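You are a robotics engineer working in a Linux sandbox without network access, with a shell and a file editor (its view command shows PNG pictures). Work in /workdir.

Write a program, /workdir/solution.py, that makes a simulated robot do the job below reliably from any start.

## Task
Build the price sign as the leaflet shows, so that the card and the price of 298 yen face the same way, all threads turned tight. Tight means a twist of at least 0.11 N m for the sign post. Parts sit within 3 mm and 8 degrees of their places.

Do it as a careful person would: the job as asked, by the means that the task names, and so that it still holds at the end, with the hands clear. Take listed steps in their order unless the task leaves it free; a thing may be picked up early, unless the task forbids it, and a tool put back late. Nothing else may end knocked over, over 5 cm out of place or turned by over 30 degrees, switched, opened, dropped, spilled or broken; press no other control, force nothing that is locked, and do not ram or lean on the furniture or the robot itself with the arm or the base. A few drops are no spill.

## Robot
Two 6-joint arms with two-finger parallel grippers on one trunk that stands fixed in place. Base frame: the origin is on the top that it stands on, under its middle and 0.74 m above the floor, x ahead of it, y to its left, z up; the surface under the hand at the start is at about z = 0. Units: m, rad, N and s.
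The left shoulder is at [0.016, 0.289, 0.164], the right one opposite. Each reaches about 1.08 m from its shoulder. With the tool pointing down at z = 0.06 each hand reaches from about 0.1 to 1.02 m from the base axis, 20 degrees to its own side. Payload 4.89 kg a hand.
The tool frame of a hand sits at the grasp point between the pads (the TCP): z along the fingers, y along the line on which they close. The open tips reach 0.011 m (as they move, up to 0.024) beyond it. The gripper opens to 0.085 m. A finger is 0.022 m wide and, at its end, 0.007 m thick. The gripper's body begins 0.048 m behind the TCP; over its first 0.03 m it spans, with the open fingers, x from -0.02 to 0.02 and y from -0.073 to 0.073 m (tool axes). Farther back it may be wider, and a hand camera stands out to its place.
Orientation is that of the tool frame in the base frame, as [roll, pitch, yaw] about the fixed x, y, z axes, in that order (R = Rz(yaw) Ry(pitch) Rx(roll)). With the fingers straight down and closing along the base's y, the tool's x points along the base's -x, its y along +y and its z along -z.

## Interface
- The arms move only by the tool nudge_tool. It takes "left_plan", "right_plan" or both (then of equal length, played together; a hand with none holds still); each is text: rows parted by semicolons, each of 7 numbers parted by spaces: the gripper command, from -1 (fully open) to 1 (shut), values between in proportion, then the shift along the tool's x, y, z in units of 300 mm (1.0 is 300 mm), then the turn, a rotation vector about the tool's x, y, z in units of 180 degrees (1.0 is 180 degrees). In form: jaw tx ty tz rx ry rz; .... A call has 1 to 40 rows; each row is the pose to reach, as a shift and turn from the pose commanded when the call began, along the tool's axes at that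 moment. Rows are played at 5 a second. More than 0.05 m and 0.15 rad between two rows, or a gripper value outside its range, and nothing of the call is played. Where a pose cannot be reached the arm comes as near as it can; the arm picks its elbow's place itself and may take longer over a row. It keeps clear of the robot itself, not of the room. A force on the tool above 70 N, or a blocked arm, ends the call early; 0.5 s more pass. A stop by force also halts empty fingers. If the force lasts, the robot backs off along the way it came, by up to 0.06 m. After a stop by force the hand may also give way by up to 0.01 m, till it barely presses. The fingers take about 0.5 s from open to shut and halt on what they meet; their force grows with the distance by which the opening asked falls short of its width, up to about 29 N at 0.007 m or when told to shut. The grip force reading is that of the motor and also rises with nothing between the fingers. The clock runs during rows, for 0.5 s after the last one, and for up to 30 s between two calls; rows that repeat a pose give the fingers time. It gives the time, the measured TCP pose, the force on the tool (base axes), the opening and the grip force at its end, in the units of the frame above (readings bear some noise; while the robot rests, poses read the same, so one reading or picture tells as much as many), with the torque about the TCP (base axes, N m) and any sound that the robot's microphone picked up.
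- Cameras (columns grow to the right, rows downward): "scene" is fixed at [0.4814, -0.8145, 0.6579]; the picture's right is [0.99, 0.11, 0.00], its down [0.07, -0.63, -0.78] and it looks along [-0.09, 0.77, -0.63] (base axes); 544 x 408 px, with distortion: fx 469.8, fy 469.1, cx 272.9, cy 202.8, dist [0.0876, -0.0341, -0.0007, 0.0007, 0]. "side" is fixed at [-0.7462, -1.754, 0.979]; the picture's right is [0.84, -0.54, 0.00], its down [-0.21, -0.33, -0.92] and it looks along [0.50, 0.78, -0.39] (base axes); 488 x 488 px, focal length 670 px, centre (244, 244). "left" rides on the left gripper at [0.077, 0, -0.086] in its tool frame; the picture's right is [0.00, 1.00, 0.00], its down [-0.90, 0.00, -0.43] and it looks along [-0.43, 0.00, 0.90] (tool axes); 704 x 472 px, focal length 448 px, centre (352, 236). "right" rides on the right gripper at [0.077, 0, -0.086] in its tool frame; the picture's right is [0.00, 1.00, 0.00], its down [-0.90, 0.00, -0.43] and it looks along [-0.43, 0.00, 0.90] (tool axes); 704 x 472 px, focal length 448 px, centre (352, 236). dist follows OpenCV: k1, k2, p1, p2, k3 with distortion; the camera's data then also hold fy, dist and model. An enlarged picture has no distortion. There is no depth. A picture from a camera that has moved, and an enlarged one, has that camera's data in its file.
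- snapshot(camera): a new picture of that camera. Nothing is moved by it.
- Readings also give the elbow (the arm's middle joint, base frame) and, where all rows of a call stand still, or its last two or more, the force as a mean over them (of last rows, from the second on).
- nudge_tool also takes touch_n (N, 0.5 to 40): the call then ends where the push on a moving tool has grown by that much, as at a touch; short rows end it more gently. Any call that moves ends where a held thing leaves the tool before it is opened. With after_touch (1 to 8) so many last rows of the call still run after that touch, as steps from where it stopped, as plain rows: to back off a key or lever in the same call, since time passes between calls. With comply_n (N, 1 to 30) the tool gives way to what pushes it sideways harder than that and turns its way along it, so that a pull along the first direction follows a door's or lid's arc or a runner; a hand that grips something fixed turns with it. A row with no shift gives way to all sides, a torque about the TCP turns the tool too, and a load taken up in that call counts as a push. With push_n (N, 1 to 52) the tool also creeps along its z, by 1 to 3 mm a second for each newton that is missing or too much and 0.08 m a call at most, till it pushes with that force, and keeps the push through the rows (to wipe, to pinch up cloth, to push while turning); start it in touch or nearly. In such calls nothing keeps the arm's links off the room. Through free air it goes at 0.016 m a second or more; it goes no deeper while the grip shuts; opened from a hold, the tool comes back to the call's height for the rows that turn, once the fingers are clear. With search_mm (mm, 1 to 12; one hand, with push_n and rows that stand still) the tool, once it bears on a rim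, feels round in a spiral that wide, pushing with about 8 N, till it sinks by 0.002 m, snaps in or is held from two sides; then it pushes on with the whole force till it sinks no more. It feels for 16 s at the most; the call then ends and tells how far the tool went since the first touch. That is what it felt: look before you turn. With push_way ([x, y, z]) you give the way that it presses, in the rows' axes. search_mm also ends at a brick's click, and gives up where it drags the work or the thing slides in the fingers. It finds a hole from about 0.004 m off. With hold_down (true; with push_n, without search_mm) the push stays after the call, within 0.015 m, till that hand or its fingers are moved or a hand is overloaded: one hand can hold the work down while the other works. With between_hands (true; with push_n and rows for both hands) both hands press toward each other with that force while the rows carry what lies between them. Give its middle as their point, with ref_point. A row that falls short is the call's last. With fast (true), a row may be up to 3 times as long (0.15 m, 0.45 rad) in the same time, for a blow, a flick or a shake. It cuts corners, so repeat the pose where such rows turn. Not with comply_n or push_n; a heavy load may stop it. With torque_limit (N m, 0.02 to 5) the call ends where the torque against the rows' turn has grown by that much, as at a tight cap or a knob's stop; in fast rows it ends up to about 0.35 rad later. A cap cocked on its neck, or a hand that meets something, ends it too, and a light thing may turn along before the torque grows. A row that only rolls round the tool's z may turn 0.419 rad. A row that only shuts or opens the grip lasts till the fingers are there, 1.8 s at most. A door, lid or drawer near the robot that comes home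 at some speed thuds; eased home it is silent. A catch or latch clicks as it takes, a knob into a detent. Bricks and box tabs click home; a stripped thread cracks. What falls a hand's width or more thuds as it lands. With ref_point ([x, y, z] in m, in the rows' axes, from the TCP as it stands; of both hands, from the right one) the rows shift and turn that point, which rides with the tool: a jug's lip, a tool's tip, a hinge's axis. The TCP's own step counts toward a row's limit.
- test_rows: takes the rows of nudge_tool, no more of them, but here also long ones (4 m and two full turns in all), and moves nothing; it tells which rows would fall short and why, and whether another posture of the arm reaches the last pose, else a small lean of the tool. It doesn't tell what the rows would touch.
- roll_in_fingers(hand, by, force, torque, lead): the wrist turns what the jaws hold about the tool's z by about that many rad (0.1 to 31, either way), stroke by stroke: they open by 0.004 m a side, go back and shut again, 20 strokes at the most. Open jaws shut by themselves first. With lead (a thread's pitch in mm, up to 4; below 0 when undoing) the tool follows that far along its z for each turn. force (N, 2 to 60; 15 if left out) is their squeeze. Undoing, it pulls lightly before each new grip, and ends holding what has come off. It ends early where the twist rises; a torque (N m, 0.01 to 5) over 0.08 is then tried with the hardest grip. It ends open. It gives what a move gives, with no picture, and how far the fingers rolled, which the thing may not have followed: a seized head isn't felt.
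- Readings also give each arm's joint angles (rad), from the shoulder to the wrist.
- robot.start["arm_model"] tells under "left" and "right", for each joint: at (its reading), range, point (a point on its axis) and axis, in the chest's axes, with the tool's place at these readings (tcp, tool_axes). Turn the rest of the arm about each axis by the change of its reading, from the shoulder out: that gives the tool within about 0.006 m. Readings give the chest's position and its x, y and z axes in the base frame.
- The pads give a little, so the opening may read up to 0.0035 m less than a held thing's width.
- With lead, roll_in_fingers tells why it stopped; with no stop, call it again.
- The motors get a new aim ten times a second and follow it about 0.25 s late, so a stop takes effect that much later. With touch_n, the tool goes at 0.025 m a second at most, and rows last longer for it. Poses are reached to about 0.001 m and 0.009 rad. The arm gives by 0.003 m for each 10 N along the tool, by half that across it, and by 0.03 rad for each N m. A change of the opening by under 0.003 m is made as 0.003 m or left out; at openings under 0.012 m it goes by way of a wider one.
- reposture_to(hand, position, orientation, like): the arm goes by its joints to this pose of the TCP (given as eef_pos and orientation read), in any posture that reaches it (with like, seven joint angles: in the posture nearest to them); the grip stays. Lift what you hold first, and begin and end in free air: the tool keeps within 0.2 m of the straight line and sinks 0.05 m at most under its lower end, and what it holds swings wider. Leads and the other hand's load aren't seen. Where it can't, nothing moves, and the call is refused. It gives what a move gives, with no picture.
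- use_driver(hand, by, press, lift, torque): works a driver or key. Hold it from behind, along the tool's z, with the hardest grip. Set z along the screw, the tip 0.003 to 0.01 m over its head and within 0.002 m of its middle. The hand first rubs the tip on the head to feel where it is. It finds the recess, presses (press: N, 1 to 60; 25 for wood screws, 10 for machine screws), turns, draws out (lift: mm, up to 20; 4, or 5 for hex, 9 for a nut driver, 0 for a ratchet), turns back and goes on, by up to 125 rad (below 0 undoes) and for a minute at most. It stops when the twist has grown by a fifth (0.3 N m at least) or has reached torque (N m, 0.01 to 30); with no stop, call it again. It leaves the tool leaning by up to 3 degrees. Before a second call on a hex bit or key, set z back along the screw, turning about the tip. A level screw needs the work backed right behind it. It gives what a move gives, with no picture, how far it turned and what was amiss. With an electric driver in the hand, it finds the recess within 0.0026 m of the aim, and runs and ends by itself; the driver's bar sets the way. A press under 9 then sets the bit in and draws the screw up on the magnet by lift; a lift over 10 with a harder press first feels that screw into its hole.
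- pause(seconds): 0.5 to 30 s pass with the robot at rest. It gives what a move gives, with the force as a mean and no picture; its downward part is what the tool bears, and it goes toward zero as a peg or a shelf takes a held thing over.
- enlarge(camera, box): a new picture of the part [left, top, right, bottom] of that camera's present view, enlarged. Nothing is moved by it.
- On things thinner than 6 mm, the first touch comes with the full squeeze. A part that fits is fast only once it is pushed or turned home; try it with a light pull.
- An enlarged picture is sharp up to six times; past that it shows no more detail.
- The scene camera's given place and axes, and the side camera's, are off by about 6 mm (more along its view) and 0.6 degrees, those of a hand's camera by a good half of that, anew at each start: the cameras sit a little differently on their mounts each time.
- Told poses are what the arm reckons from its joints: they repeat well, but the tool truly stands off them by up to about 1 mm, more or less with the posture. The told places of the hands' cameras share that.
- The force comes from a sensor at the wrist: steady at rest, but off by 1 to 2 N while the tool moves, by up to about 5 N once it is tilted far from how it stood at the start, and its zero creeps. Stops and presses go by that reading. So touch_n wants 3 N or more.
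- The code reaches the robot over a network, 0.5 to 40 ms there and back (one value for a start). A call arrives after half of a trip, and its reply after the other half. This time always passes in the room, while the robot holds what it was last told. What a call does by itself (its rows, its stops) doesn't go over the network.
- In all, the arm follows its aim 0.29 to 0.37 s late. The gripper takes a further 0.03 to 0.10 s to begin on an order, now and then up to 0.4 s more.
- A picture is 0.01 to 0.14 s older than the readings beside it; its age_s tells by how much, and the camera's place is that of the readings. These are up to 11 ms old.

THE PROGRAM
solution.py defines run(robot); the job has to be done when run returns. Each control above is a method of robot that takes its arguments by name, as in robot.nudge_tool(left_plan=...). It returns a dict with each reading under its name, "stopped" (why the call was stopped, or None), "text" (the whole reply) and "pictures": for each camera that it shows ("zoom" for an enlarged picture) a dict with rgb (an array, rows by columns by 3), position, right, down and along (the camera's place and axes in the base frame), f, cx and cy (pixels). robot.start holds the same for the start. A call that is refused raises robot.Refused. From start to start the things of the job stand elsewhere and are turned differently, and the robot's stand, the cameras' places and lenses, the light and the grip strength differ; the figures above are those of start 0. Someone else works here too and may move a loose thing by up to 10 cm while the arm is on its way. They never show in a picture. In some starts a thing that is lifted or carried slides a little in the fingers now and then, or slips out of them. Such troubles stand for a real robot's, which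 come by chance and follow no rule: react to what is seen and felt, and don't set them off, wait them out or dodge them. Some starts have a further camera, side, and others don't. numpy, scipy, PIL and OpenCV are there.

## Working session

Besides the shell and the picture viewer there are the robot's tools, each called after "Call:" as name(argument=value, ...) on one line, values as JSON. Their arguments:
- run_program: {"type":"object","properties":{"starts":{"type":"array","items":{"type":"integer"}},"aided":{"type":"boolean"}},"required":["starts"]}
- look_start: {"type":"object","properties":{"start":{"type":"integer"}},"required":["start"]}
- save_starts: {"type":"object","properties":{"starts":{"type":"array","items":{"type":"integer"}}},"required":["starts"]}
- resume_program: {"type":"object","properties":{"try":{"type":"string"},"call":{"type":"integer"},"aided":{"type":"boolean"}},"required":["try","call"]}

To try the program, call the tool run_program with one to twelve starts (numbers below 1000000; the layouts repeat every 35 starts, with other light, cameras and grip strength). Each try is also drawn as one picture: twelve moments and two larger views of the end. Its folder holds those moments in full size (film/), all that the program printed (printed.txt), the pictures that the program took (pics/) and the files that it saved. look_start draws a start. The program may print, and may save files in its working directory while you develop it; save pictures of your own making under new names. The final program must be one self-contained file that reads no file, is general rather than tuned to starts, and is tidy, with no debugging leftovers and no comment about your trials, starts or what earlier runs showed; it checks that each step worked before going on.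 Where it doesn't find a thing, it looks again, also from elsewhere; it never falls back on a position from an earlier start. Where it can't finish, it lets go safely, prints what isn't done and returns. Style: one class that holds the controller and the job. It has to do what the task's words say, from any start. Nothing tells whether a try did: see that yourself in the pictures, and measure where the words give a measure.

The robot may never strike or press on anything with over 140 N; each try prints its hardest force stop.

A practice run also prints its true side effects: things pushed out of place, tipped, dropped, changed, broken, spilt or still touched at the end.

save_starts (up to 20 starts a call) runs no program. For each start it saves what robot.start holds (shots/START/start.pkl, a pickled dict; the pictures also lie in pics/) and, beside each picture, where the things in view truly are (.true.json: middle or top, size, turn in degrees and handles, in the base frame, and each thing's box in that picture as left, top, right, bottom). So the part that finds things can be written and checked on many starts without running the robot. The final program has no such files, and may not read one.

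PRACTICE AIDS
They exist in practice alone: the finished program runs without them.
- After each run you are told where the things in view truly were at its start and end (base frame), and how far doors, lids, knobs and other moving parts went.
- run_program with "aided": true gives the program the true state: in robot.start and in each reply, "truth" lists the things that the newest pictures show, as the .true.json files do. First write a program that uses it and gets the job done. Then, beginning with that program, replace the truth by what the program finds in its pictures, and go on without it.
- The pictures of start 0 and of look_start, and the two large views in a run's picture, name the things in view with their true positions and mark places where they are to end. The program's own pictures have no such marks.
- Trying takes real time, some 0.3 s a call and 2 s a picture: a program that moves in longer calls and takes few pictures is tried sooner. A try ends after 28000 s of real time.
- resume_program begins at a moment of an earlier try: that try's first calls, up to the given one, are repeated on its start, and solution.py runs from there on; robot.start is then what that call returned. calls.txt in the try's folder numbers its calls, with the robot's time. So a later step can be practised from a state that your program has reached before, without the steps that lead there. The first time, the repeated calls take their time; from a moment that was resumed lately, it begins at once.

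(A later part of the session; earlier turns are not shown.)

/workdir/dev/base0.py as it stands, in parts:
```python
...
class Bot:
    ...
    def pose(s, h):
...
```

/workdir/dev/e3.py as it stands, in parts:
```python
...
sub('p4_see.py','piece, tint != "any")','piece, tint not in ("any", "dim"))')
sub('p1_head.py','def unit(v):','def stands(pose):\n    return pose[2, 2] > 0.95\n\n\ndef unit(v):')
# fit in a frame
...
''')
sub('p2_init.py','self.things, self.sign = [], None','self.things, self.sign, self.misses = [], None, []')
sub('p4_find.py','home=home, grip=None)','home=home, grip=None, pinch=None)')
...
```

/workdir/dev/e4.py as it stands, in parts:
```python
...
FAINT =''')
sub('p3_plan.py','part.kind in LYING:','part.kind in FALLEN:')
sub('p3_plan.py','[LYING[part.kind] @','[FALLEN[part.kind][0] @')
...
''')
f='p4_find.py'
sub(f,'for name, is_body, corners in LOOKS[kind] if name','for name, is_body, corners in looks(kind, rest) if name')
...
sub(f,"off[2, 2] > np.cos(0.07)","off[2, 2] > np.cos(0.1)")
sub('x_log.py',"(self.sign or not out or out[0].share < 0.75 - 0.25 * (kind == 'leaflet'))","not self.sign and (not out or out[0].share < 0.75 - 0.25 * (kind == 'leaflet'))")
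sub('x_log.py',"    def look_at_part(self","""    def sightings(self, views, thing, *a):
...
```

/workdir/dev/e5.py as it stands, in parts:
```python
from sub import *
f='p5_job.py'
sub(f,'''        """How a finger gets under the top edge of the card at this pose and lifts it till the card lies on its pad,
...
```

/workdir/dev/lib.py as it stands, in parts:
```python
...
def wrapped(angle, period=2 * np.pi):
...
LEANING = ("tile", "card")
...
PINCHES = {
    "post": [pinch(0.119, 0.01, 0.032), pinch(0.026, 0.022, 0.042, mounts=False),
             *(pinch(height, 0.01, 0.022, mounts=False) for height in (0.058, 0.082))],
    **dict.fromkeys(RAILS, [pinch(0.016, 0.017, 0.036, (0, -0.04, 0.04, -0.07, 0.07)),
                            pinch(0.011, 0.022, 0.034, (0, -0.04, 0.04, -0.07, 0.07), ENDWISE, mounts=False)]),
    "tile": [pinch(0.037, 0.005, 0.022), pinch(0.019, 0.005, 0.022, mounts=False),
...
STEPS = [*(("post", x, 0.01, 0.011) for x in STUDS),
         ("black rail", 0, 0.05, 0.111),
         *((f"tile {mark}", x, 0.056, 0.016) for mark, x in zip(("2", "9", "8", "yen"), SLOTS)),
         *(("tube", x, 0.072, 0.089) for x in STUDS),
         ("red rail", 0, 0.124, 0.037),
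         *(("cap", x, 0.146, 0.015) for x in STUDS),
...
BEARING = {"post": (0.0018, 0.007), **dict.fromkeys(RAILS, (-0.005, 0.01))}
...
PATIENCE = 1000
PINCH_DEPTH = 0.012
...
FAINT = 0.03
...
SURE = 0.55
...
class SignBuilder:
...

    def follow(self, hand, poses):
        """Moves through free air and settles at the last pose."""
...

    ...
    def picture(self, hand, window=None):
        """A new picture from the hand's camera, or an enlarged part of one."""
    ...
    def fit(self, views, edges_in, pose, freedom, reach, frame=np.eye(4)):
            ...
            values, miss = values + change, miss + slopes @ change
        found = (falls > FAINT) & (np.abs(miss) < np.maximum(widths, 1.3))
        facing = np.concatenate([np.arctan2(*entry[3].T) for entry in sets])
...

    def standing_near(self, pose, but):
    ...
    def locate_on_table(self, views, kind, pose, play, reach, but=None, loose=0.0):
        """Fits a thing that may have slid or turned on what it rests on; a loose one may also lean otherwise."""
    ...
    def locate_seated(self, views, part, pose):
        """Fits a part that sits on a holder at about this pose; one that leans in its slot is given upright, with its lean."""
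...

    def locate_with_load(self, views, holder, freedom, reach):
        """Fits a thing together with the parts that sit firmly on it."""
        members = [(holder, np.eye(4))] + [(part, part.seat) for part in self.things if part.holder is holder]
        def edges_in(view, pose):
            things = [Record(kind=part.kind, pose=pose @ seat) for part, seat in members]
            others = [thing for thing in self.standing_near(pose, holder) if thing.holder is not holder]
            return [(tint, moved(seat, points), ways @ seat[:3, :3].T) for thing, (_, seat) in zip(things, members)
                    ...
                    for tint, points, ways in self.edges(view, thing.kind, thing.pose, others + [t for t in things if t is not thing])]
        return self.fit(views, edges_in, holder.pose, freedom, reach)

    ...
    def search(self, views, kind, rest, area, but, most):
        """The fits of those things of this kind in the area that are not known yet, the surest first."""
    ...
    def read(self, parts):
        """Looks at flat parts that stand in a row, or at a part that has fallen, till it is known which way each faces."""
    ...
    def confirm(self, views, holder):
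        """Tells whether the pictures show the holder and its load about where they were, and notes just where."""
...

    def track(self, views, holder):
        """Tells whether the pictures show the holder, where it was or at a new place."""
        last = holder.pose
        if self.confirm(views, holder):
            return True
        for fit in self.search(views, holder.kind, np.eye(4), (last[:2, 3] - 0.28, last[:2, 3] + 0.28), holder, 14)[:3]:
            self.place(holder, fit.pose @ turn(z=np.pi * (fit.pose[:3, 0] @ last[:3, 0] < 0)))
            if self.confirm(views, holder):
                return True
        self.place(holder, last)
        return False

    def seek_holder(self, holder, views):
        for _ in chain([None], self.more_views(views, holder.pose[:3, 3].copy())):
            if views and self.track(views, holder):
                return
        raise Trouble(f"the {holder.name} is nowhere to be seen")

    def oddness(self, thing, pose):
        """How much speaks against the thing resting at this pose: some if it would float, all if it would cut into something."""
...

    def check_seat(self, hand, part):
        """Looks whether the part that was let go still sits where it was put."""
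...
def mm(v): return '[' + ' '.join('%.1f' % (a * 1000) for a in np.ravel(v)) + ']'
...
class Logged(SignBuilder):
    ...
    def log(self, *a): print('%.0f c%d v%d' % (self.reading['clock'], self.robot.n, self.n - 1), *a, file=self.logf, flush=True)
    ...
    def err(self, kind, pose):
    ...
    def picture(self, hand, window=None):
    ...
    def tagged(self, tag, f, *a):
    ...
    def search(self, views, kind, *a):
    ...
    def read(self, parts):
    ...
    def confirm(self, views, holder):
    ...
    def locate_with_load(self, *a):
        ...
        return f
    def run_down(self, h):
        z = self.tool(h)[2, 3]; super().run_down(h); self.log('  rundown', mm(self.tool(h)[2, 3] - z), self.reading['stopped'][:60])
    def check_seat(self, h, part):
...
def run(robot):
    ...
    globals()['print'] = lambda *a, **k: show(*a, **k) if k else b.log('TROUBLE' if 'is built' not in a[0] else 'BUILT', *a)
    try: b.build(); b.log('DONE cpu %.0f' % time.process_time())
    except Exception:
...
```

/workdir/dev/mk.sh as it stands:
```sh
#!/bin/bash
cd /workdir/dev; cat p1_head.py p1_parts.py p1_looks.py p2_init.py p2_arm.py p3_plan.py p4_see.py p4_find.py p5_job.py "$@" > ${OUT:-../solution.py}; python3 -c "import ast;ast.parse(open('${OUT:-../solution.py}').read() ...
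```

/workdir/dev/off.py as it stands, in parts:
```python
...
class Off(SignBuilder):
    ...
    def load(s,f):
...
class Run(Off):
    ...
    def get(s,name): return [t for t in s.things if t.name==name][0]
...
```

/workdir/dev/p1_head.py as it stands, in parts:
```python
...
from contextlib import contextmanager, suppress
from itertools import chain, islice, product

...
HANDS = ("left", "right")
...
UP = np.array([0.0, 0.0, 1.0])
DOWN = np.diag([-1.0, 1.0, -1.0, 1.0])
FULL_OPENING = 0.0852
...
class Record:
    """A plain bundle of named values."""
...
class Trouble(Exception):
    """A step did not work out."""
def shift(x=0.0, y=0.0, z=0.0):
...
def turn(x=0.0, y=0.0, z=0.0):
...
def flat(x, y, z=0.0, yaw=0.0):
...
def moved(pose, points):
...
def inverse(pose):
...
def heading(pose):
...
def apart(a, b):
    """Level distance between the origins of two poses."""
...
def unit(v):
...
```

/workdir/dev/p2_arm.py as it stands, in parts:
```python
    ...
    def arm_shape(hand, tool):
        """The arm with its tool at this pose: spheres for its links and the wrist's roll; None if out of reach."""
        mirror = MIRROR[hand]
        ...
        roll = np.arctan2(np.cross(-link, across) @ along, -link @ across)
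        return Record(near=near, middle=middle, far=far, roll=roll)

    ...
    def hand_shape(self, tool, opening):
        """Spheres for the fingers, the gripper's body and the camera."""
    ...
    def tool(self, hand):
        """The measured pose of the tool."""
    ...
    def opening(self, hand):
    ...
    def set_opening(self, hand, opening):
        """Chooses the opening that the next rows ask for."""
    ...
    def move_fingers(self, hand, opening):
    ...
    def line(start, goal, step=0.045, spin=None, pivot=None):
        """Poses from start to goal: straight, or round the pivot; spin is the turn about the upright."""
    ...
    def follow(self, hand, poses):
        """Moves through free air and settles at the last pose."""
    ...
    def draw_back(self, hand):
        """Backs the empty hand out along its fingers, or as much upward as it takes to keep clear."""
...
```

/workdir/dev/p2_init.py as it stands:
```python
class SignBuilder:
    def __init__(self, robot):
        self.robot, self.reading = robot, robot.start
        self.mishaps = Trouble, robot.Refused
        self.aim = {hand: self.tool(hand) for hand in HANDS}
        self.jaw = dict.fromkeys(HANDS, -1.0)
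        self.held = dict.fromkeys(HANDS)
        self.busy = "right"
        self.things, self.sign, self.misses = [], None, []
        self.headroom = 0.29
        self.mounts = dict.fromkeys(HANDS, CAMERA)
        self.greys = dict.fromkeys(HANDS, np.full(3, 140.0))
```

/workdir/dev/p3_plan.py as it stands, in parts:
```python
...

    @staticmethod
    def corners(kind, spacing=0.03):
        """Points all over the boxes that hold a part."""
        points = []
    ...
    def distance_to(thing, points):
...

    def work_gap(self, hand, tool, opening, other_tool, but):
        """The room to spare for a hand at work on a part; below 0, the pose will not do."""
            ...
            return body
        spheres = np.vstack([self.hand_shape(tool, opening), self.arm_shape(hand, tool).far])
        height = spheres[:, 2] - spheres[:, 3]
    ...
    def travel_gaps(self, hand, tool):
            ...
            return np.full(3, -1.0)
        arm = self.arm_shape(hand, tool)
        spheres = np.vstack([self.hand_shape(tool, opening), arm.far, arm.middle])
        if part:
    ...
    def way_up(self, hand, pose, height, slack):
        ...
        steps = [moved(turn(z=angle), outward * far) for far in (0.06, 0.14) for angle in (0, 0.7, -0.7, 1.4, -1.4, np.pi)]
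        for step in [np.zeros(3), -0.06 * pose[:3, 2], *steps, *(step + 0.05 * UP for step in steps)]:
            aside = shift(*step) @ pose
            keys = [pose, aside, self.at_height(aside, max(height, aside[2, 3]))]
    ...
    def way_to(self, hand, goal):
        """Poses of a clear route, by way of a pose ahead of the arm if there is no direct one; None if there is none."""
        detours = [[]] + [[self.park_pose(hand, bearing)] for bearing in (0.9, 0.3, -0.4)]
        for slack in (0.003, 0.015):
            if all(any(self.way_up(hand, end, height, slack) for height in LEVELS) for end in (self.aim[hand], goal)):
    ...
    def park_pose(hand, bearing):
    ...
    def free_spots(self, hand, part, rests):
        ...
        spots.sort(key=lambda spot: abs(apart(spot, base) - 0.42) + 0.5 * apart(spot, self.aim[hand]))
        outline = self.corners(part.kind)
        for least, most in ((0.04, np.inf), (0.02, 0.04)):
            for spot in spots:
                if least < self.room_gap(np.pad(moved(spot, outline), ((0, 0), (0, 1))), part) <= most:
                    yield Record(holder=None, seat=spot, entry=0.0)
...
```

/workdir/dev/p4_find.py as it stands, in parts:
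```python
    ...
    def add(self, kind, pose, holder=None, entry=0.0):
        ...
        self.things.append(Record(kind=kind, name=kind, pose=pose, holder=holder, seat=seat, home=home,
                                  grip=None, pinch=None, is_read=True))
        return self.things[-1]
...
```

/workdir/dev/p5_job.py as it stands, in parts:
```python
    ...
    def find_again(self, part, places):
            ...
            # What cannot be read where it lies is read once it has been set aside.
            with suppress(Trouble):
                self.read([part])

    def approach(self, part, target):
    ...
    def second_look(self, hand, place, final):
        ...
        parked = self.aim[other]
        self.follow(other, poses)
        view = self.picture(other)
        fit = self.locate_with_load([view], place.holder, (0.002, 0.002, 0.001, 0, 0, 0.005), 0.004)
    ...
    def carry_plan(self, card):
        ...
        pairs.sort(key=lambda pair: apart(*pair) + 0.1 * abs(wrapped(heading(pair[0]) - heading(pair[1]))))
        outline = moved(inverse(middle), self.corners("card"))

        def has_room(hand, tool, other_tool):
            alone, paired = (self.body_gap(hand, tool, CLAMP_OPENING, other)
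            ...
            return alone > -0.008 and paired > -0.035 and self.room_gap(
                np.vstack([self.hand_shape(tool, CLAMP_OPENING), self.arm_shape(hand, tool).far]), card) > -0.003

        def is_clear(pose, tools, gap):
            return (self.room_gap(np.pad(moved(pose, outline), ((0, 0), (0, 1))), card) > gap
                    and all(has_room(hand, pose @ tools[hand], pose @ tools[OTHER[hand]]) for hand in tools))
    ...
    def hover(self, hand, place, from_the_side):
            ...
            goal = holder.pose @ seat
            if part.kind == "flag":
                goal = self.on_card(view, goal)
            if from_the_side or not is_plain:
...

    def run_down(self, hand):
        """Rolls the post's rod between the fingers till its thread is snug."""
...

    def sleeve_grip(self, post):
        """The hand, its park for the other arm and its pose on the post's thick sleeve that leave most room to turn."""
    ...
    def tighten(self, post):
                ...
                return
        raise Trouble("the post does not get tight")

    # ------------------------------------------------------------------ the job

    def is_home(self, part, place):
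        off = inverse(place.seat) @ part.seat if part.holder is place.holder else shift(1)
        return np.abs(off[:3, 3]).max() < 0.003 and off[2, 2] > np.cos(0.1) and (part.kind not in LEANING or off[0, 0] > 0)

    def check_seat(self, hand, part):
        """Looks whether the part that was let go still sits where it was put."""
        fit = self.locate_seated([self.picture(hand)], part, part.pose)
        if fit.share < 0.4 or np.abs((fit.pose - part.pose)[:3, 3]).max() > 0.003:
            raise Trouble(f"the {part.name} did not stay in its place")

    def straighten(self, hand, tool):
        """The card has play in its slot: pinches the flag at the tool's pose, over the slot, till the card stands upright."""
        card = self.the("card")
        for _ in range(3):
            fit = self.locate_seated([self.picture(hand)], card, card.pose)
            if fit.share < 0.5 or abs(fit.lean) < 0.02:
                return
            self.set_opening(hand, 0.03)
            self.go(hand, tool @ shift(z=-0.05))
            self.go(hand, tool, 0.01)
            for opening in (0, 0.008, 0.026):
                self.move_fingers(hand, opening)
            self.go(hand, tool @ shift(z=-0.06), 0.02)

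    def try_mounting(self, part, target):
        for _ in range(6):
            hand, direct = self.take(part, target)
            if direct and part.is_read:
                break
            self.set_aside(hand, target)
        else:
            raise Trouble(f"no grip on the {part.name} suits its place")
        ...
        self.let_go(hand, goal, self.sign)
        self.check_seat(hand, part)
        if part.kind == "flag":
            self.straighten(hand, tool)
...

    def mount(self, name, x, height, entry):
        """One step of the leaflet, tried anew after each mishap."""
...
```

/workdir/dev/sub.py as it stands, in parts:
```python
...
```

```bash
cd /workdir/dev; cp -r p*.py bak/ 2>/dev/null; cat > e1.py <<'EOF'
from sub import *
# arm bulk
sub('p2_arm.py', '''        """The arm with its tool at this pose: spheres for its links and the wrist's roll; None if out of reach."""''',
 '''        """The arm with its tool at this pose: spheres for its links, those to keep off things, and the wrist's roll;
        None if out of reach."""''')
sub('p2_arm.py', "return Record(near=near, middle=middle, far=far, roll=roll)",
 "return Record(near=near, middle=middle, far=far, bulk=np.vstack([middle + [0, 0, 0, 0.025], far]), roll=roll)")
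sub('p3_plan.py', "self.hand_shape(tool, opening), self.arm_shape(hand, tool).far])", "self.hand_shape(tool, opening), self.arm_shape(hand, tool).bulk])")
sub('p3_plan.py', "self.hand_shape(tool, opening), arm.far, arm.middle])", "self.hand_shape(tool, opening), arm.bulk])")
sub('p4_find.py', '''            arm = self.arm_shape(hand, tool)
            spheres = np.vstack([self.hand_shape(tool, FULL_OPENING), arm.far, arm.middle])''',
 '''            spheres = np.vstack([self.hand_shape(tool, FULL_OPENING), self.arm_shape(hand, tool).bulk])''')
sub('p5_job.py', "self.arm_shape(hand, tool).far]), card)", "self.arm_shape(hand, tool).bulk]), card)")
# detours
sub('p3_plan.py', '''        detours = [[]] + [[self.park_pose(hand, bearing)] for bearing in (0.9, 0.3, -0.4)]
''', '''        ahead = [self.park_pose(hand, bearing) for bearing in (0.9, 0.3, -0.4)]
        detours = [[]] + [[pose] for pose in ahead if self.travel_gaps(hand, pose)[0] > 0]
''')
sub('p5_job.py', '''        self.follow(other, poses)
        view = self.picture(other)''', '''        with suppress(Trouble):
            self.follow(other, poses)
        view = self.picture(other)''')
# moving off things first
sub('p1_head.py', "from itertools import", "from functools import cache\nfrom itertools import")
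sub('p3_plan.py', '''    @staticmethod
    def corners(''', '''    @staticmethod
    @cache
    def corners(''')
sub('p3_plan.py', '''    def work_gap(self''', '''    def gap_around(self, part, pose, spacing=0.03):
        """The least distance from a part at this pose to the other things."""
        return self.room_gap(np.pad(moved(pose, self.corners(part.kind, spacing)), ((0, 0), (0, 1))), part)

    def work_gap(self''')
sub('p3_plan.py', '''        for step in [np.zeros(3), -0.06 * pose[:3, 2], *steps, *(step + 0.05 * UP for step in steps)]:
''', '''        steps = [np.zeros(3), -0.06 * pose[:3, 2], *steps, *(step + 0.05 * UP for step in steps)]
        if (part := self.held[hand]) and self.gap_around(part, pose @ part.grip, 0.01) < 0.007:
            # A load that all but touches something moves off it first, so as not to drag it along.
            steps.sort(key=lambda step: -min(self.gap_around(part, shift(*0.02 * unit(step)) @ pose @ part.grip, 0.01), 0.012))
        for step in steps:
''')
sub('p3_plan.py', '''        outline = self.corners(part.kind)
        for least, most in ((0.04, np.inf), (0.02, 0.04)):
            for spot in spots:
                if least < self.room_gap(np.pad(moved(spot, outline), ((0, 0), (0, 1))), part) <= most:''',
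'''        for least, most in ((0.04, np.inf), (0.02, 0.04)):
            for spot in spots:
                if least < self.gap_around(part, spot) <= most:''')
sub('p5_job.py', '''        outline = moved(inverse(middle), self.corners("card"))

''', '''
''')
sub('p5_job.py', '''(self.room_gap(np.pad(moved(pose, outline), ((0, 0), (0, 1))), card) > gap''', '''(self.gap_around(card, pose @ inverse(middle)) > gap''')
# running down
cut('p5_job.py', '    def run_down(self', '    def sleeve_grip', '''    def run_down(self, hand, post):
        """Rolls the rod of a post that stands on its stud between the upright fingers till its thread is snug."""
        hold, yaw = PINCHES["post"][0], heading(self.aim[hand] @ turn(z=np.pi / 2)) - np.pi / 2
        rod = flat(*post.pose[:3, 3], yaw) @ hold.frame @ DOWN @ shift(z=-PINCH_DEPTH)
        off = inverse(rod) @ self.aim[hand]
        if abs(off[2, 3]) > 0.006 or off[2, 2] < np.cos(0.05):
            self.move_fingers(hand, hold.opening)
            self.play(hand, self.line(self.aim[hand], rod, 0.005) + [rod], touch_n=8)
        for _ in range(4):
            self.reading = self.robot.roll_in_fingers(hand=hand, by=12.0, force=20, torque=0.09, lead=1.25)
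            self.aim[hand] = self.tool(hand)
            self.set_opening(hand, self.opening(hand))
            if self.reading["stopped"]:
                break
        post.is_snug = "twist" in (self.reading["stopped"] or "")
        if not post.is_snug:
            raise Trouble("the post's thread does not take")

''')
sub('p5_job.py', '''        raise Trouble("the post does not get tight")
''', '''        raise Trouble("the post does not get tight")

    def screw_home(self, post, target):
        """Runs a post that stands on its stud down, unless that is done, and tightens it."""
        if not post.is_snug:
            hand = self.approach(post, target).hand
            self.run_down(hand, post)
            self.draw_back(hand)
        self.place(post, self.pose_of(target))
        self.tighten(post)
''')
sub('p4_find.py', "grip=None, pinch=None, is_read=True))", "grip=None, pinch=None, is_read=True, is_snug=False))")
cut('p5_job.py', '    def is_home(self', '    def straighten', '''    def is_home(self, part, place):
        off = inverse(place.seat) @ part.seat if part.holder is place.holder else shift(1)
        play = 0.003, 0.003, BEARING["post"][1] if part.kind == "post" else 0.003
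        return (np.abs(off[:3, 3]) < play).all() and off[2, 2] > np.cos(0.1) and (part.kind not in LEANING or off[0, 0] > 0)

    def sits(self, view, part):
        """Tells whether the picture shows the part where it was put."""
        fit = self.locate_seated([view], part, part.pose)
        return fit.share > (SURE if part.kind == "tube" else 0.4) and np.abs((fit.pose - part.pose)[:3, 3]).max() < 0.003

    def loose_steps(self):
        """The done steps whose parts could be knocked off the sign; the red rail shuts in what is under it."""
        steps = [step for step in self.steps if step.is_done and step.name not in ("post", "black rail")]
        return steps[max((index for index, step in enumerate(steps) if step.name == "red rail"), default=0):]

    def inspect(self):
        """Looks the sign over; the step of a part that has gone from it is to be done again."""
        unseen, views = self.loose_steps(), []
        while unseen and len(views) < 3:
            points = np.vstack([moved(step.part.pose, self.corners(step.part.kind)) for step in unseen])
            views.append(self.picture(self.go_and_look(points, UP, views)))
            self.seek_holder(self.sign, views)
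            unseen = [step for step in unseen if not self.sits(views[-1], step.part)]
        self.is_in_doubt = False
        gone = [step for step in unseen if self.locate_seated(views, step.part, step.part.pose).count > 25]
        for step in gone:
            step.is_done, step.part.holder = False, None
        if gone:
            raise Trouble(f"the {gone[0].name} is no longer in its place")

''')
cut('p5_job.py', '    def try_mounting(self', '        if part.kind == "flag":\n            lean', '''    def lies_on_foot(self, part):
        return not part.holder and self.distance_to(self.sign, moved(part.pose, self.corners(part.kind)) * [1, 1, 0]).min() < 0.012

    def bring(self, part, target):
        """Takes the part in a grip that suits its place and puts it there. A sign that may have been upset is looked over
        first, once the part is off it."""
        for _ in range(6):
            if self.is_in_doubt and not self.lies_on_foot(part):
                self.inspect()
            hand, direct = self.take(part, target)
            if direct and part.is_read and not self.is_in_doubt:
                break
            self.set_aside(hand, target)
        else:
            raise Trouble(f"no grip on the {part.name} suits its place")
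        goal = self.put(hand, target)
        if part.kind == "post":
            self.run_down(hand, part)
''')
sub('p5_job.py', '''        self.check_seat(hand, part)
''', '''        if not self.sits(self.picture(hand), part):
            raise Trouble(f"the {part.name} did not stay in its place")
''')
cut('p5_job.py', '    def mount(self', None, '''    def mount(self, step):
        """Does a step of the leaflet, from wherever an earlier try has left its part."""
        if step.part:
            self.free_hands(step)
            self.find_again(step.part, [step])
        else:
            loose = [thing for thing in self.things if thing.name == step.name and all(thing is not other.part for other in self.steps)]
            step.part = min(loose, key=lambda thing: apart(thing.pose, self.pose_of(step)))
        self.is_in_doubt |= step.name == "red rail"
        if not self.is_home(step.part, step):
            self.bring(step.part, step)
        if step.name == "post":
            self.screw_home(step.part, step)
        step.is_done = True
        if not self.steps_left():
            self.inspect()

    def attempt(self, step):
        """One try at a step; gives the job up once the step has failed too often or for too long."""
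        began = self.reading["clock"]
        try:
            self.mount(step)
        except self.mishaps as mishap:
            print(f"{step.name}: {mishap}")
            self.is_in_doubt = bool(self.loose_steps())
            step.failures.append(self.reading["clock"] - began)
            if len(step.failures) > 9 or sum(step.failures) > PATIENCE:
                raise Trouble(f"the {step.name} could not be mounted") from mishap

    def steps_left(self):
        return [step for step in self.steps if not step.is_done]

    def build(self):
        """Does the leaflet's steps in their order, as far as they succeed, and leaves the hands empty and clear."""
        try:
            self.survey()
            for step in self.steps:
                step.holder = self.sign
            while self.steps_left():
                self.attempt(self.steps_left()[0])
        except self.mishaps as mishap:
            print(f"Giving up: {mishap}.")
            with suppress(*self.mishaps):
                self.free_hands()
        for hand in HANDS:
            with suppress(*self.mishaps):
                self.park(hand)
        left = ", ".join(step.name for step in self.steps_left())
        print(f"Not done: {left}." if left else "The sign is built.")
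''')
sub('p2_init.py', '''        self.headroom = 0.29
''', '''        self.steps = [Record(name=name, holder=None, seat=shift(x, 0, height), entry=entry, part=None, is_done=False, failures=[])
                      for name, x, height, entry in STEPS]
        self.is_in_doubt = False
        self.headroom = 0.29
''')
EOF
python3 e1.py; cat off.py; grep -n "v7[0-9] " ../runs/041_start351/log.txt | cut -c1-170; grep -n -i "hardest\|press" ../runs/041_start351/log.txt | head -3 | cut -c1-600
```

```text
"""Offline harness: rebuilds views from saved pictures."""
import sys,pickle,glob,time; sys.path[:0]=['/workdir/dev']
from lib import *
from mont import montage
np.set_printoptions(precision=2,suppress=True,linewidth=220)
RUNS=sorted(glob.glob('/workdir/runs/013_*'))+[d for d in sorted(glob.glob('/workdir/runs/016_*')) if not d.endswith('start1')]
class Off(SignBuilder):
    def __init__(s,d,cal=True):
        s.d=d; s.mounts=dict.fromkeys(HANDS,CAMERA); s.greys=dict.fromkeys(HANDS,np.full(3,140.)); s.things=[]; s.held=dict.fromkeys(HANDS); s.sign=None
        s.files=[f for f in sorted(glob.glob(d+'/v*.pkl')) if 'hand' in pickle.load(open(f,'rb'))]
        if cal:
            import os
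            if cal!='new' and os.path.exists(d+'/cal.pk'): s.mounts,s.greys=pickle.load(open(d+'/cal.pk','rb')); return
            vs=[s.load(f) for f in s.files if 'survey' in f or 'fing' in f]
            s.cal={h:s.calibrate(h,[v for v in vs if v.hand==h]) for h in HANDS}
            pickle.dump((s.mounts,s.greys),open(d+'/cal.pk','wb'))
    def tool(s,h): return s.p['tool'] if h==s.p['hand'] else s.p['aims'][h]
    def opening(s,h): return s.p['opening'] if h==s.p['hand'] else s.p.get('other_opening',0.085)
    def load(s,f):
        s.p=p=pickle.load(open(f,'rb')); p['rgb']=cv2.imread(f[:-4]+'.png')[:,:,::-1]
        h=p['hand']; v=s.view_from(h,p['tool'],p['aims'][OTHER[h]],p['opening']); v.rgb=p['rgb'].astype(np.float32); v.f=p['f']; v.centre=np.array([p['cx'],p['cy']])-0.5; v.p=p; v.name=f.split('/')[-1][:-4]; v.truth=[t for t in map(true_thing,p['truth'] or []) if t]; return v
    def views(s,pat): return [s.load(f) for f in s.files if pat in f.split('/')[-1]]
    def draw(s,v,kind,pose,things=(),im=None,col=(0,255,0),k=2):
        if im is None: im=cv2.resize(v.rgb[:,:,::-1].astype(np.uint8),None,fx=k,fy=k,interpolation=cv2.INTER_CUBIC)
        for tint,pts,ways in s.edges(v,kind,pose,list(things)):
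            for u in s.project(v,moved(pose,pts)): cv2.circle(im,tuple(int(a) for a in ((u+0.5)*k-0.5)*16),16,col,-1,cv2.LINE_AA,4)
        return im
class Run(Off):
    """State as the program had it at a saved picture."""
    def __init__(s,d): super().__init__(d if '/' in d else '/workdir/runs/'+d,cal=False)
    def at(s,n):
        v=s.load([f for f in s.files if '/v%03d_'%n in f][0]); p=v.p; s.mounts,s.greys=p['mounts'],p['greys']
        s.things=[Record(**t) for t in p['things']]
        for t in s.things:
            t.is_read=True; t.home=None
            t.pinch=Record(**t.pinch) if getattr(t,'pinch',None) else PINCHES.get(t.kind,[None])[0]
            t.holder=next((x for x in s.things if x.name==t.holder),None) if t.holder else None
        s.held=dict.fromkeys(HANDS); s.part=None
        if p['held']: s.part=s.held[p['busy']]=min([t for t in s.things if t.name==p['held']['name']],key=lambda t:np.abs(t.pose-p['held']['pose']).sum())
        s.sign=s.things[0] if s.things else None; return v
    def get(s,name): return [t for t in s.things if t.name==name][0]
    def show(s,v,things,k=1,box=None,poses={}):
        im=None
        for t in things: im=s.draw(v,t.kind,poses.get(t.name,t.pose),[x for x in s.things if x is not t],im,k=k)
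        if im is None: im=cv2.resize(v.rgb[:,:,::-1].astype(np.uint8),None,fx=k,fy=k)
        cv2.putText(im,v.name,(4,16),0,0.55,(255,0,255),1); return im
103:985 c334 v70   side 1.00/46 [-0.4 1.5] 1.8deg true-est [-1.2 0.1 -2.0] tilt 0
104:1001 c339 v70   lowered 5 left 2.5 
105:1002 c340 v70   lowered 10 left 2.5 
106:1006 c342 v70 grasp tile 8 right tilt 0 w5 lean 0 gap 0.008 direct
107:1026 c348 v71   look ok 0.66/43 0.66/43 0.85/43 [-0.4 -1.5] true-est [0.1 1.2 -0.1] tilt 0
108:1029 c350 v72   look ok 1.00/54 0.00/43 1.00/54 [-0.0 0.6] true-est [0.1 0.6 -0.1] tilt 0
109:1045 c356 v73   load 1.00/34 [-0.1 -0.2] -0.0deg true-est [-0.0 0.4 0.2] tilt 0
110:1045 c356 v73   confirm foot NO 0.21/51 w0.00 doubt [0.5 0.1] [-0.2 -1.1] true-est [-0.4 6.8 0.5] tilt 0
111:1049 c358 v74   confirm foot NO 0.21/148 w0.06 doubt [0.1 0.1] [-2.8 2.8] true-est [2.1 2.7 0.5] tilt 0
112:1049 c358 v74   confirm foot ok 0.63/123 w0.73 doubt [0.1 0.1] [1.0 0.5] true-est [-39.8 -0.1 0.5] tilt 0
113:1053 c360 v75   load 1.00/34 [-0.1 -0.2] -0.0deg true-est [-0.2 0.4 0.4] tilt 0
114:1053 c360 v75   confirm foot ok 0.96/50 w0.96 doubt [0.1 0.1] [-2.9 -0.1] true-est [-36.9 0.0 0.5] tilt 0
115:1059 c364 v75   lowered 5 left 16.2 
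116:1072 c365 v75   FELT [-1.1 -5.5 -15.8] : it sank and bears again, or is held from two sides; the com
117:1075 c368 v76   SEAT tile 8 0.75/35 0.75/35 0.64/43 [-3.0 -0.6 0.0] true-est [5.1 -0.6 -0.0] tilt 1
118:1075 c368 v76 grasp tile yen left tilt 0 w5 lean 0 gap 0.003 direct
119:1087 c372 v77   look ok 0.95/54 0.98/43 1.00/54 [0.4 -0.9] true-est [-0.1 0.9 -0.0] tilt 0
120:1089 c374 v78   look ok 0.98/52 0.97/52 0.98/52 [0.0 0.4] true-est [-0.1 0.5 -0.0] tilt 0
121:1105 c379 v78   STOP stopped in row 2 (left hand): the force on the tool passed its limit at 71 N (the readings are from after the 
122:1105 c379 v78   FOLLOW [319.1 12.9 170.6] z [ 0. -0. -1.] at [321.2 11.6 185.1] ['put', 'put', 'hover', 'travel'] TEXT clock: 1105.0 left_eef_pos: [0.3212, 0.0116, 0.
123:1105 c379 v78 TROUBLE tile yen: the left arm did not get there (stopped in row 2 (left hand): the force on the tool passed its limit at 71 N (the readings are from af
124:1106 c381 v79   load 0.60/48 [0.1 6.5] -0.0deg true-est [-1.1 -0.1 18.0] tilt 4
```

```bash
cd /workdir/dev; cat > e2.py <<'EOF'
from sub import *
sub('p4_see.py', '''        found = (falls > FAINT) & (np.abs(miss)''', '''        doubt = np.sqrt(np.diag(np.linalg.inv(slopes.T @ (slopes * (weights * trusted)[:, None]) + np.eye(6)))) * freedom
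        found = (falls > FAINT) & (np.abs(miss)''') if 0 else None
EOF
sed -i 's/def run_down(self, h):/def run_down(self, h, post):/; s/super().run_down(h);/super().run_down(h, post);/' x_log.py
python3 - <<'EOF'
from sub import *
cut('x_log.py','    def check_seat(self','    def follow(self','''    def sits(self, view, part):
        ok = super().sits(view, part); f = self.locate_seated([view], part, part.pose); self.fits = []
        self.log('  SEAT' if self.tag != 'inspect' else '  INSP', part.name, 'ok' if ok else 'NO', '%.2f/%d' % (f.share, f.count), mm((inverse(part.pose) @ f.pose)[:3, 3]), self.err(part.kind, part.pose)); return ok
    def inspect(self): self.log('INSPECT', len(self.loose_steps())); self.tagged('inspect', super().inspect)
''')
sub('x_log.py',"    try: b.build(); b.log('DONE cpu %.0f' % time.process_time())","    try: b.build(); b.log('DONE cpu %.0f' % time.process_time())")
EOF
OUT=lib.py ./mk.sh x_log.py; cat > t53.py <<'EOF'
from t31 import *
r=Plan('041_start351'); v73=r.at(73); v74=r.at(74); last=r.sign.pose
tr=[t for t in v74.truth if t.kind=='foot'][0]
def show(tag,f): print(tag,'share %.2f/%d w%.2f'%(f.share,f.count,f.worst),'doubt',(f.doubt[:2]*1e3).round(2),'err',(f.pose[:3,:3].T@(tr.centre-f.pose[:3,3]))[:2].round(4),'yaw %.1f'%np.degrees(wrapped(heading(f.pose)-heading(tr.pose),np.pi)))
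for views in ([v73],[v74],[v73,v74]):
    r.place(r.sign,last); print(len(views))
    f=r.locate_on_table(views,'foot',last,0.008,0.012,r.sign); show('wide',f)
    f2=r.locate_with_load(views,r.sign,(0.008,0.008,0,0,0,0.08),0.012); show('wideload',f2)
    for g in [f,f2]+r.search(views,'foot',np.eye(4),(last[:2,3]-0.28,last[:2,3]+0.28),r.sign,14)[:3]:
        r.place(r.sign,g.pose@turn(z=np.pi*(g.pose[:3,0]@last[:3,0]<0))); show('   cand',g); show('      conf',r.locate_with_load(views,r.sign,(0.002,0.002,0,0,0,0.02),0.005))
r.place(r.sign,flat(*tr.centre[:2],0,heading(last)+wrapped(heading(tr.pose)-heading(last),np.pi)))
cv2.imwrite('m1.png',np.hstack([r.show(v,[r.sign]) for v in (v73,v74)]))
EOF
rm -f m1.png; python3 t53.py
```

```text
1
wide share 1.00/53 w1.00 doubt [0.33 7.99] err [-0. -0.] yaw 0.3
wideload share 0.86/54 w1.00 doubt [0.09 0.06] err [ 0. -0.] yaw 0.3
   cand share 1.00/53 w1.00 doubt [0.33 7.99] err [-0. -0.] yaw 0.3
      conf share 0.86/54 w1.00 doubt [0.09 0.06] err [ 0. -0.] yaw 0.3
   cand share 0.86/54 w1.00 doubt [0.09 0.06] err [ 0. -0.] yaw 0.3
      conf share 0.86/54 w1.00 doubt [0.09 0.06] err [ 0. -0.] yaw 0.3
   cand share 1.00/52 w1.00 doubt [0.09 0.71] err [ 0.02 -0.  ] yaw 0.3
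      conf share 0.59/63 w1.00 doubt [0.32 0.08] err [ 0.02 -0.  ] yaw 0.4
   cand share 0.19/79 w0.00 doubt [0.42 0.4 ] err [0.04 0.04] yaw -4.1
      conf share 0.08/66 w0.00 doubt [0.23 0.22] err [0.04 0.04] yaw -4.0
   cand share 0.16/93 w0.00 doubt [0.28 0.6 ] err [ 0.02 -0.05] yaw -4.5
      conf share 0.04/61 w0.00 doubt [2.   0.86] err [ 0.02 -0.05] yaw -4.9
1
wide share 0.48/77 w0.69 doubt [0.1  0.22] err [-0.  0.] yaw 0.4
wideload share 0.94/82 w0.71 doubt [0.14 0.09] err [-0.  0.] yaw 0.6
   cand share 0.48/77 w0.69 doubt [0.1  0.22] err [-0.  0.] yaw 0.4
      conf share 0.94/82 w0.71 doubt [0.14 0.09] err [-0.  0.] yaw 0.6
   cand share 0.94/82 w0.71 doubt [0.14 0.09] err [-0.  0.] yaw 0.6
      conf share 0.94/82 w0.71 doubt [0.14 0.09] err [-0.  0.] yaw 0.6
   cand share 0.36/75 w1.00 doubt [0.09 0.53] err [-0.02  0.  ] yaw 0.4
      conf share 0.72/72 w0.68 doubt [0.31 0.08] err [-0.02  0.  ] yaw 0.4
   cand share 0.35/87 w0.00 doubt [0.14 0.45] err [-0.1  0. ] yaw 0.3
      conf share 0.22/116 w0.00 doubt [0.28 0.13] err [-0.1  0. ] yaw 0.3
   cand share 0.21/115 w0.00 doubt [0.34 0.3 ] err [ 0.04 -0.08] yaw -64.8
      conf share 0.14/150 w0.00 doubt [0.21 0.16] err [ 0.04 -0.08] yaw -64.7
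2
wide share 0.49/130 w0.69 doubt [0.07 0.23] err [-0. -0.] yaw 0.2
wideload share 0.93/137 w0.81 doubt [0.12 0.05] err [-0. -0.] yaw 0.3
   cand share 0.49/130 w0.69 doubt [0.07 0.23] err [-0. -0.] yaw 0.2
      conf share 0.93/137 w0.81 doubt [0.12 0.05] err [-0. -0.] yaw 0.3
   cand share 0.93/137 w0.81 doubt [0.12 0.05] err [-0. -0.] yaw 0.3
      conf share 0.93/137 w0.81 doubt [0.12 0.05] err [-0. -0.] yaw 0.4
   cand share 0.83/51 w0.90 doubt [0.09 0.71] err [-0.04  0.  ] yaw 0.4
      conf share 0.63/123 w0.73 doubt [0.12 0.05] err [-0.04 -0.  ] yaw 0.3
   cand share 0.30/171 w0.09 doubt [0.09 0.23] err [-0.07 -0.  ] yaw 0.2
      conf share 0.38/239 w0.06 doubt [0.14 0.07] err [-0.07 -0.  ] yaw 0.3
```

View /workdir/dev/m1.png

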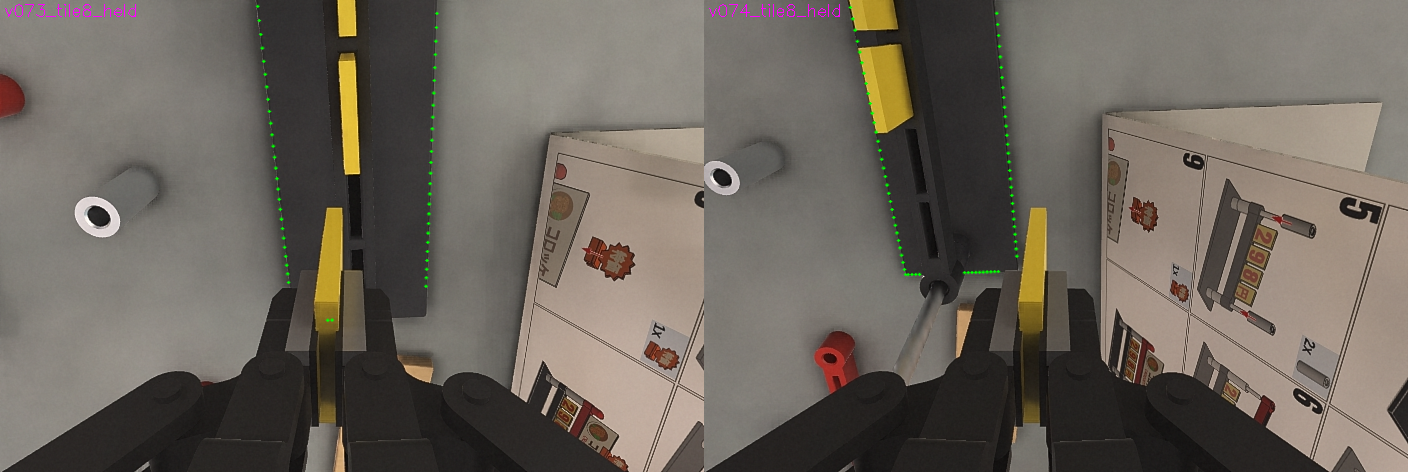

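```bash
cd /workdir/dev; cat > e2.py <<'EOF'
from sub import *
cut('p4_find.py','    def track(self','    def seek_holder','''    def track(self, views, holder):
        """Tells whether the pictures show the holder, where it was or at a new place."""
        if self.confirm(views, holder):
            return True
        last = holder.pose

        def best_fit(guesses):
            fits = [self.locate_with_load(views, holder, (0.008, 0.008, 0, 0, 0, 0.08), 0.012, guess) for guess in guesses]
            return max(fits, key=lambda fit: fit.share * (fit.count > 20)).pose
        found = self.search(views, holder.kind, np.eye(4), (last[:2, 3] - 0.28, last[:2, 3] + 0.28), holder, 14)[:3]
        pose = best_fit([last] + [fit.pose @ turn(z=np.pi * (fit.pose[:3, 0] @ last[:3, 0] < 0)) for fit in found])
        # A holder whose ends are hidden looks much the same further along.
        self.place(holder, best_fit(pose @ shift(along) for along in (0, 0.022, -0.022, 0.044, -0.044)))
        if self.confirm(views, holder):
            return True
        self.place(holder, last)
        return False

''')
sub('p4_see.py','''    def locate_with_load(self, views, holder, freedom, reach):
        """Fits a thing together with the parts that sit firmly on it."""''','''    def locate_with_load(self, views, holder, freedom, reach, guess=None):
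        """Fits a thing together with the parts that sit firmly on it, from where it was or from a guess."""''')
sub('p4_see.py','''            others = [thing for thing in self.standing_near(pose, holder) if thing.holder is not holder]''','''            others = [thing for thing in self.standing_near(pose, holder) if thing.holder is not holder]''')
sub('p4_see.py',"return self.fit(views, edges_in, holder.pose, freedom, reach)","return self.fit(views, edges_in, holder.pose if guess is None else guess, freedom, reach)")
EOF
python3 e2.py; OUT=lib.py ./mk.sh x_log.py; cat > t54.py <<'EOF'
from t31 import *
import re
# every logged case in which a holder was not confirmed: does track now end at the true place?
runs=sorted(glob.glob('/workdir/runs/02[4-9]_*')+glob.glob('/workdir/runs/03*')+glob.glob('/workdir/runs/041*'))[int(sys.argv[1])::2]
for run in runs:
    try: L=open(run+'/log.txt').read().splitlines()
    except OSError: continue
    cases=[]; first=None
    for l in L:
        m=re.search(r'v(\d+) +confirm (foot|tile rack|card rack) (ok|NO)',l)
        if not m: continue
        if m[3]=='NO' and first is None: first=int(m[1])
        if m[3]=='ok' and first is not None: cases.append((first,int(m[1]),m[2])); first=None
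    for a,b,name in cases[:2]:
        if b-a>3: continue
        r=Plan(run); v=r.at(a); keep=r.things,r.sign; out=[]
        views=[v]+[r.load([f for f in r.files if '/v%03d_'%n in f][0]) for n in range(a+1,b+1)]; h=r.get(name); last=h.pose
        tr=[t for v in views for t in v.truth if t.kind==name]
        if not tr: continue
        for k in range(1,len(views)+1):
            r.place(h,last); t0=time.time(); ok=r.track(views[:k],h)
            out.append('%s %.0fs'%((h.pose[:3,:3].T@(tr[-1].centre-h.pose[:3,3])*1e3)[:2].round(0) if ok else 'no',time.time()-t0))
        print(run[-12:],a,name,'moved %.0f'%(apart(last,tr[-1].pose)*1e3),*out,flush=True)
EOF
(timeout 500 python3 t54.py 0 > o0.txt 2>&1 &) ; timeout 500 python3 t54.py 1 > o1.txt 2>&1; sleep 5; cat o0.txt o1.txt | cut -c1-130
```

```text
s/025_start1 41 tile rack moved 1 no 0s no 3s [-1. -1.] 0s
s/025_start1 46 tile rack moved 1 no 0s no 3s [-0. -0.] 0s
s/026_start1 75 tile rack moved 3 no 0s no 2s [-1. -1.] 0s
s/026_start1 78 tile rack moved 1 no 0s [ 0. -2.] 0s
/026_start34 67 foot moved 1 [-0. -5.] 3s no 6s
s/027_start0 67 tile rack moved 1 no 0s [-1. -0.] 0s
s/027_start0 77 tile rack moved 1 no 0s [-1.  0.] 0s
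/027_start12 42 tile rack moved 1 no 0s [-1. -0.] 0s
/027_start12 55 foot moved 44 [-1. -0.] 2s [-1.  0.] 5s
/027_start16 37 tile rack moved 1 no 1s [ 0. -1.] 0s
/027_start20 47 tile rack moved 1 no 0s [-1. -0.] 0s
/027_start20 53 tile rack moved 1 no 1s [-0. -1.] 0s
s/027_start5 78 foot moved 1 no 2s no 3s no 5s [0. 0.] 1s
028_start107 36 foot moved 1 no 1s [0. 1.] 0s
028_start107 57 foot moved 1 no 1s [0. 1.] 0s
028_start112 36 foot moved 1 no 1s [ 1. -0.] 0s
028_start112 46 foot moved 1 no 1s [ 1. -0.] 0s
028_start119 35 foot moved 2 no 1s [-1. -1.] 0s
028_start119 45 tile rack moved 1 no 2s [-0. -0.] 0s
028_start124 35 foot moved 0 no 1s [0. 0.] 0s
028_start124 43 foot moved 1 no 1s [ 1. -0.] 0s
028_start129 35 foot moved 1 no 1s [0. 0.] 0s
028_start129 44 foot moved 1 no 0s [1. 1.] 0s
028_start133 35 foot moved 1 no 2s [0. 0.] 0s
028_start133 44 foot moved 1 no 1s [ 0. -0.] 0s
029_start144 67 foot moved 1 no 1s [-0. -1.] 0s
029_start149 39 tile rack moved 1 no 1s [0. 1.] 0s
029_start153 44 foot moved 0 no 1s [0. 0.] 0s
029_start153 55 foot moved 1 no 1s [0. 0.] 0s
029_start157 49 foot moved 1 no 1s [-0.  0.] 0s
029_start157 55 tile rack moved 11 [-1. -0.] 2s [-0.  1.] 3s
029_start165 55 foot moved 1 no 1s [-0.  1.] 0s
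029_start165 63 foot moved 1 no 1s [0. 0.] 0s
030_start187 96 foot moved 1 no 1s [-0.  0.] 0s
031_start200 32 card rack moved 1 no 0s [-0.  1.] 0s
031_start200 43 card rack moved 1 no 1s [-0.  1.] 0s
031_start202 20 card rack moved 1 no 0s [ 1. -1.] 0s
031_start202 29 card rack moved 14 no 1s
031_start204 20 card rack moved 1 no 0s no 1s no 1s [0. 1.] 0s
031_start204 28 card rack moved 1 no 0s [ 1. -0.] 0s
032_start204 20 card rack moved 2 no 0s [0. 0.] 0s
032_start204 25 card rack moved 0 no 1s no 1s no 1s [0. 0.] 0s
032_start207 20 card rack moved 1 no 0s [-0. -1.] 0s
032_start207 28 card rack moved 1 no 1s
032_start209 20 card rack moved 1 no 0s no 1s [ 0. -0.] 0s
032_start209 25 card rack moved 7 no 1s no 1s no 2s [-1. -0.] 0s
032_start211 27 card rack moved 1 no 0s [1. 1.] 0s
033_start207 20 card rack moved 1 no 0s [ 0. -1.] 0s
033_start207 29 card rack moved 1 no 1s [-0. -2.] 0s
033_start209 20 card rack moved 2 no 0s [ 0. -0.] 0s
033_start209 24 card rack moved 7 [-1.  1.] 0s [-1.  0.] 0s
033_start211 27 card rack moved 1 no 0s [1. 2.] 0s
033_start211 32 card rack moved 1 no 1s [2. 2.] 0s
035_start209 2 card rack moved 1 no 1s no 1s
/026_start13 33 tile rack moved 1 no 0s no 3s [-0. -1.] 0s
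s/026_start2 57 foot moved 0 no 2s no 5s [ 3. -1.] 0s [ 0. -0.] 1s
s/026_start9 72 foot moved 0 [-0. -4.] 4s no 5s
/027_start10 37 tile rack moved 1 no 0s [ 1. -1.] 0s
/027_start10 44 tile rack moved 4 no 0s [ 0. -1.] 3s [ 1. -0.] 3s
/027_start15 104 card rack moved 1 no 1s [ 0. -1.] 0s
/027_start18 38 tile rack moved 0 no 0s [ 1. -1.] 0s
/027_start18 62 tile rack moved 1 no 0s [-1. -2.] 0s
/027_start30 37 tile rack moved 0 no 0s [-0. -0.] 0s
/027_start30 58 foot moved 4 no 3s [-1.  0.] 0s
s/027_start8 52 tile rack moved 1 no 0s [-0. -0.] 0s
028_start108 89 tile rack moved 1 [-23.   1.] 2s [-0.  1.] 0s
028_start108 91 foot moved 2 no 1s no 1s no 1s [0. 0.] 1s
028_start114 44 foot moved 1 no 1s [-0. -0.] 0s
028_start114 54 foot moved 0 [41. -2.] 3s [-0. -2.] 0s
028_start122 40 foot moved 1 no 1s [ 0. -0.] 0s
028_start122 51 foot moved 0 no 3s [0. 1.] 0s
028_start127 35 foot moved 1 no 1s [0. 0.] 0s
028_start127 45 foot moved 0 no 1s [ 0. -0.] 0s
028_start131 34 foot moved 1 no 2s [0. 1.] 0s
028_start136 35 foot moved 1 no 1s [ 0. -1.] 0s
028_start136 42 tile rack moved 1 no 1s [ 1. -1.] 0s
029_start142 39 foot moved 1 no 1s [ 0. -0.] 0s
029_start142 60 foot moved 4 no 1s [-0.  0.] 0s
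029_start146 40 foot moved 0 no 1s [ 0. -0.] 0s
029_start146 101 foot moved 0 no 2s no 5s [-0. -1.] 0s [ 0. -1.] 1s
029_start160 54 foot moved 0 [51.  0.] 2s [ 0. -0.] 0s
029_start160 60 foot moved 1 no 1s [-1.  1.] 0s
029_start172 39 foot moved 1 no 1s [0. 1.] 0s
031_start201 20 card rack moved 1 no 0s [-0.  0.] 0s
031_start201 33 card rack moved 1 no 1s [-0.  1.] 0s
031_start203 25 card rack moved 2 no 0s no 1s [-0.  0.] 0s
031_start203 32 card rack moved 0 no 1s [0. 0.] 0s
031_start205 31 foot moved 1 no 0s no 1s no 1s [-0.  0.] 0s
032_start208 20 card rack moved 1 no 0s [-0.  1.] 0s
032_start208 29 card rack moved 1 no 1s [ 0. -1.] 0s
032_start210 24 card rack moved 5 no 1s
033_start204 20 card rack moved 1 no 0s [-1. -0.] 0s
033_start204 25 card rack moved 5 no 1s no 1s [0. 0.] 0s
033_start208 20 card rack moved 1 no 0s [ 1. -1.] 0s
033_start208 24 card rack moved 2 no 0s [-1.  1.] 0s
033_start210 35 card rack moved 3 no 1s
038_start209 3 card rack moved 1 no 1s no 1s
041_start351 73 foot moved 6 [ 2. -0.] 3s [-0. -0.] 4s
041_start360 74 card rack moved 2 no 1s [ 1. -1.] 0s
041_start360 76 card rack moved 1 no 1s [ 1. -1.] 0s [ 1. -1.] 0s
```

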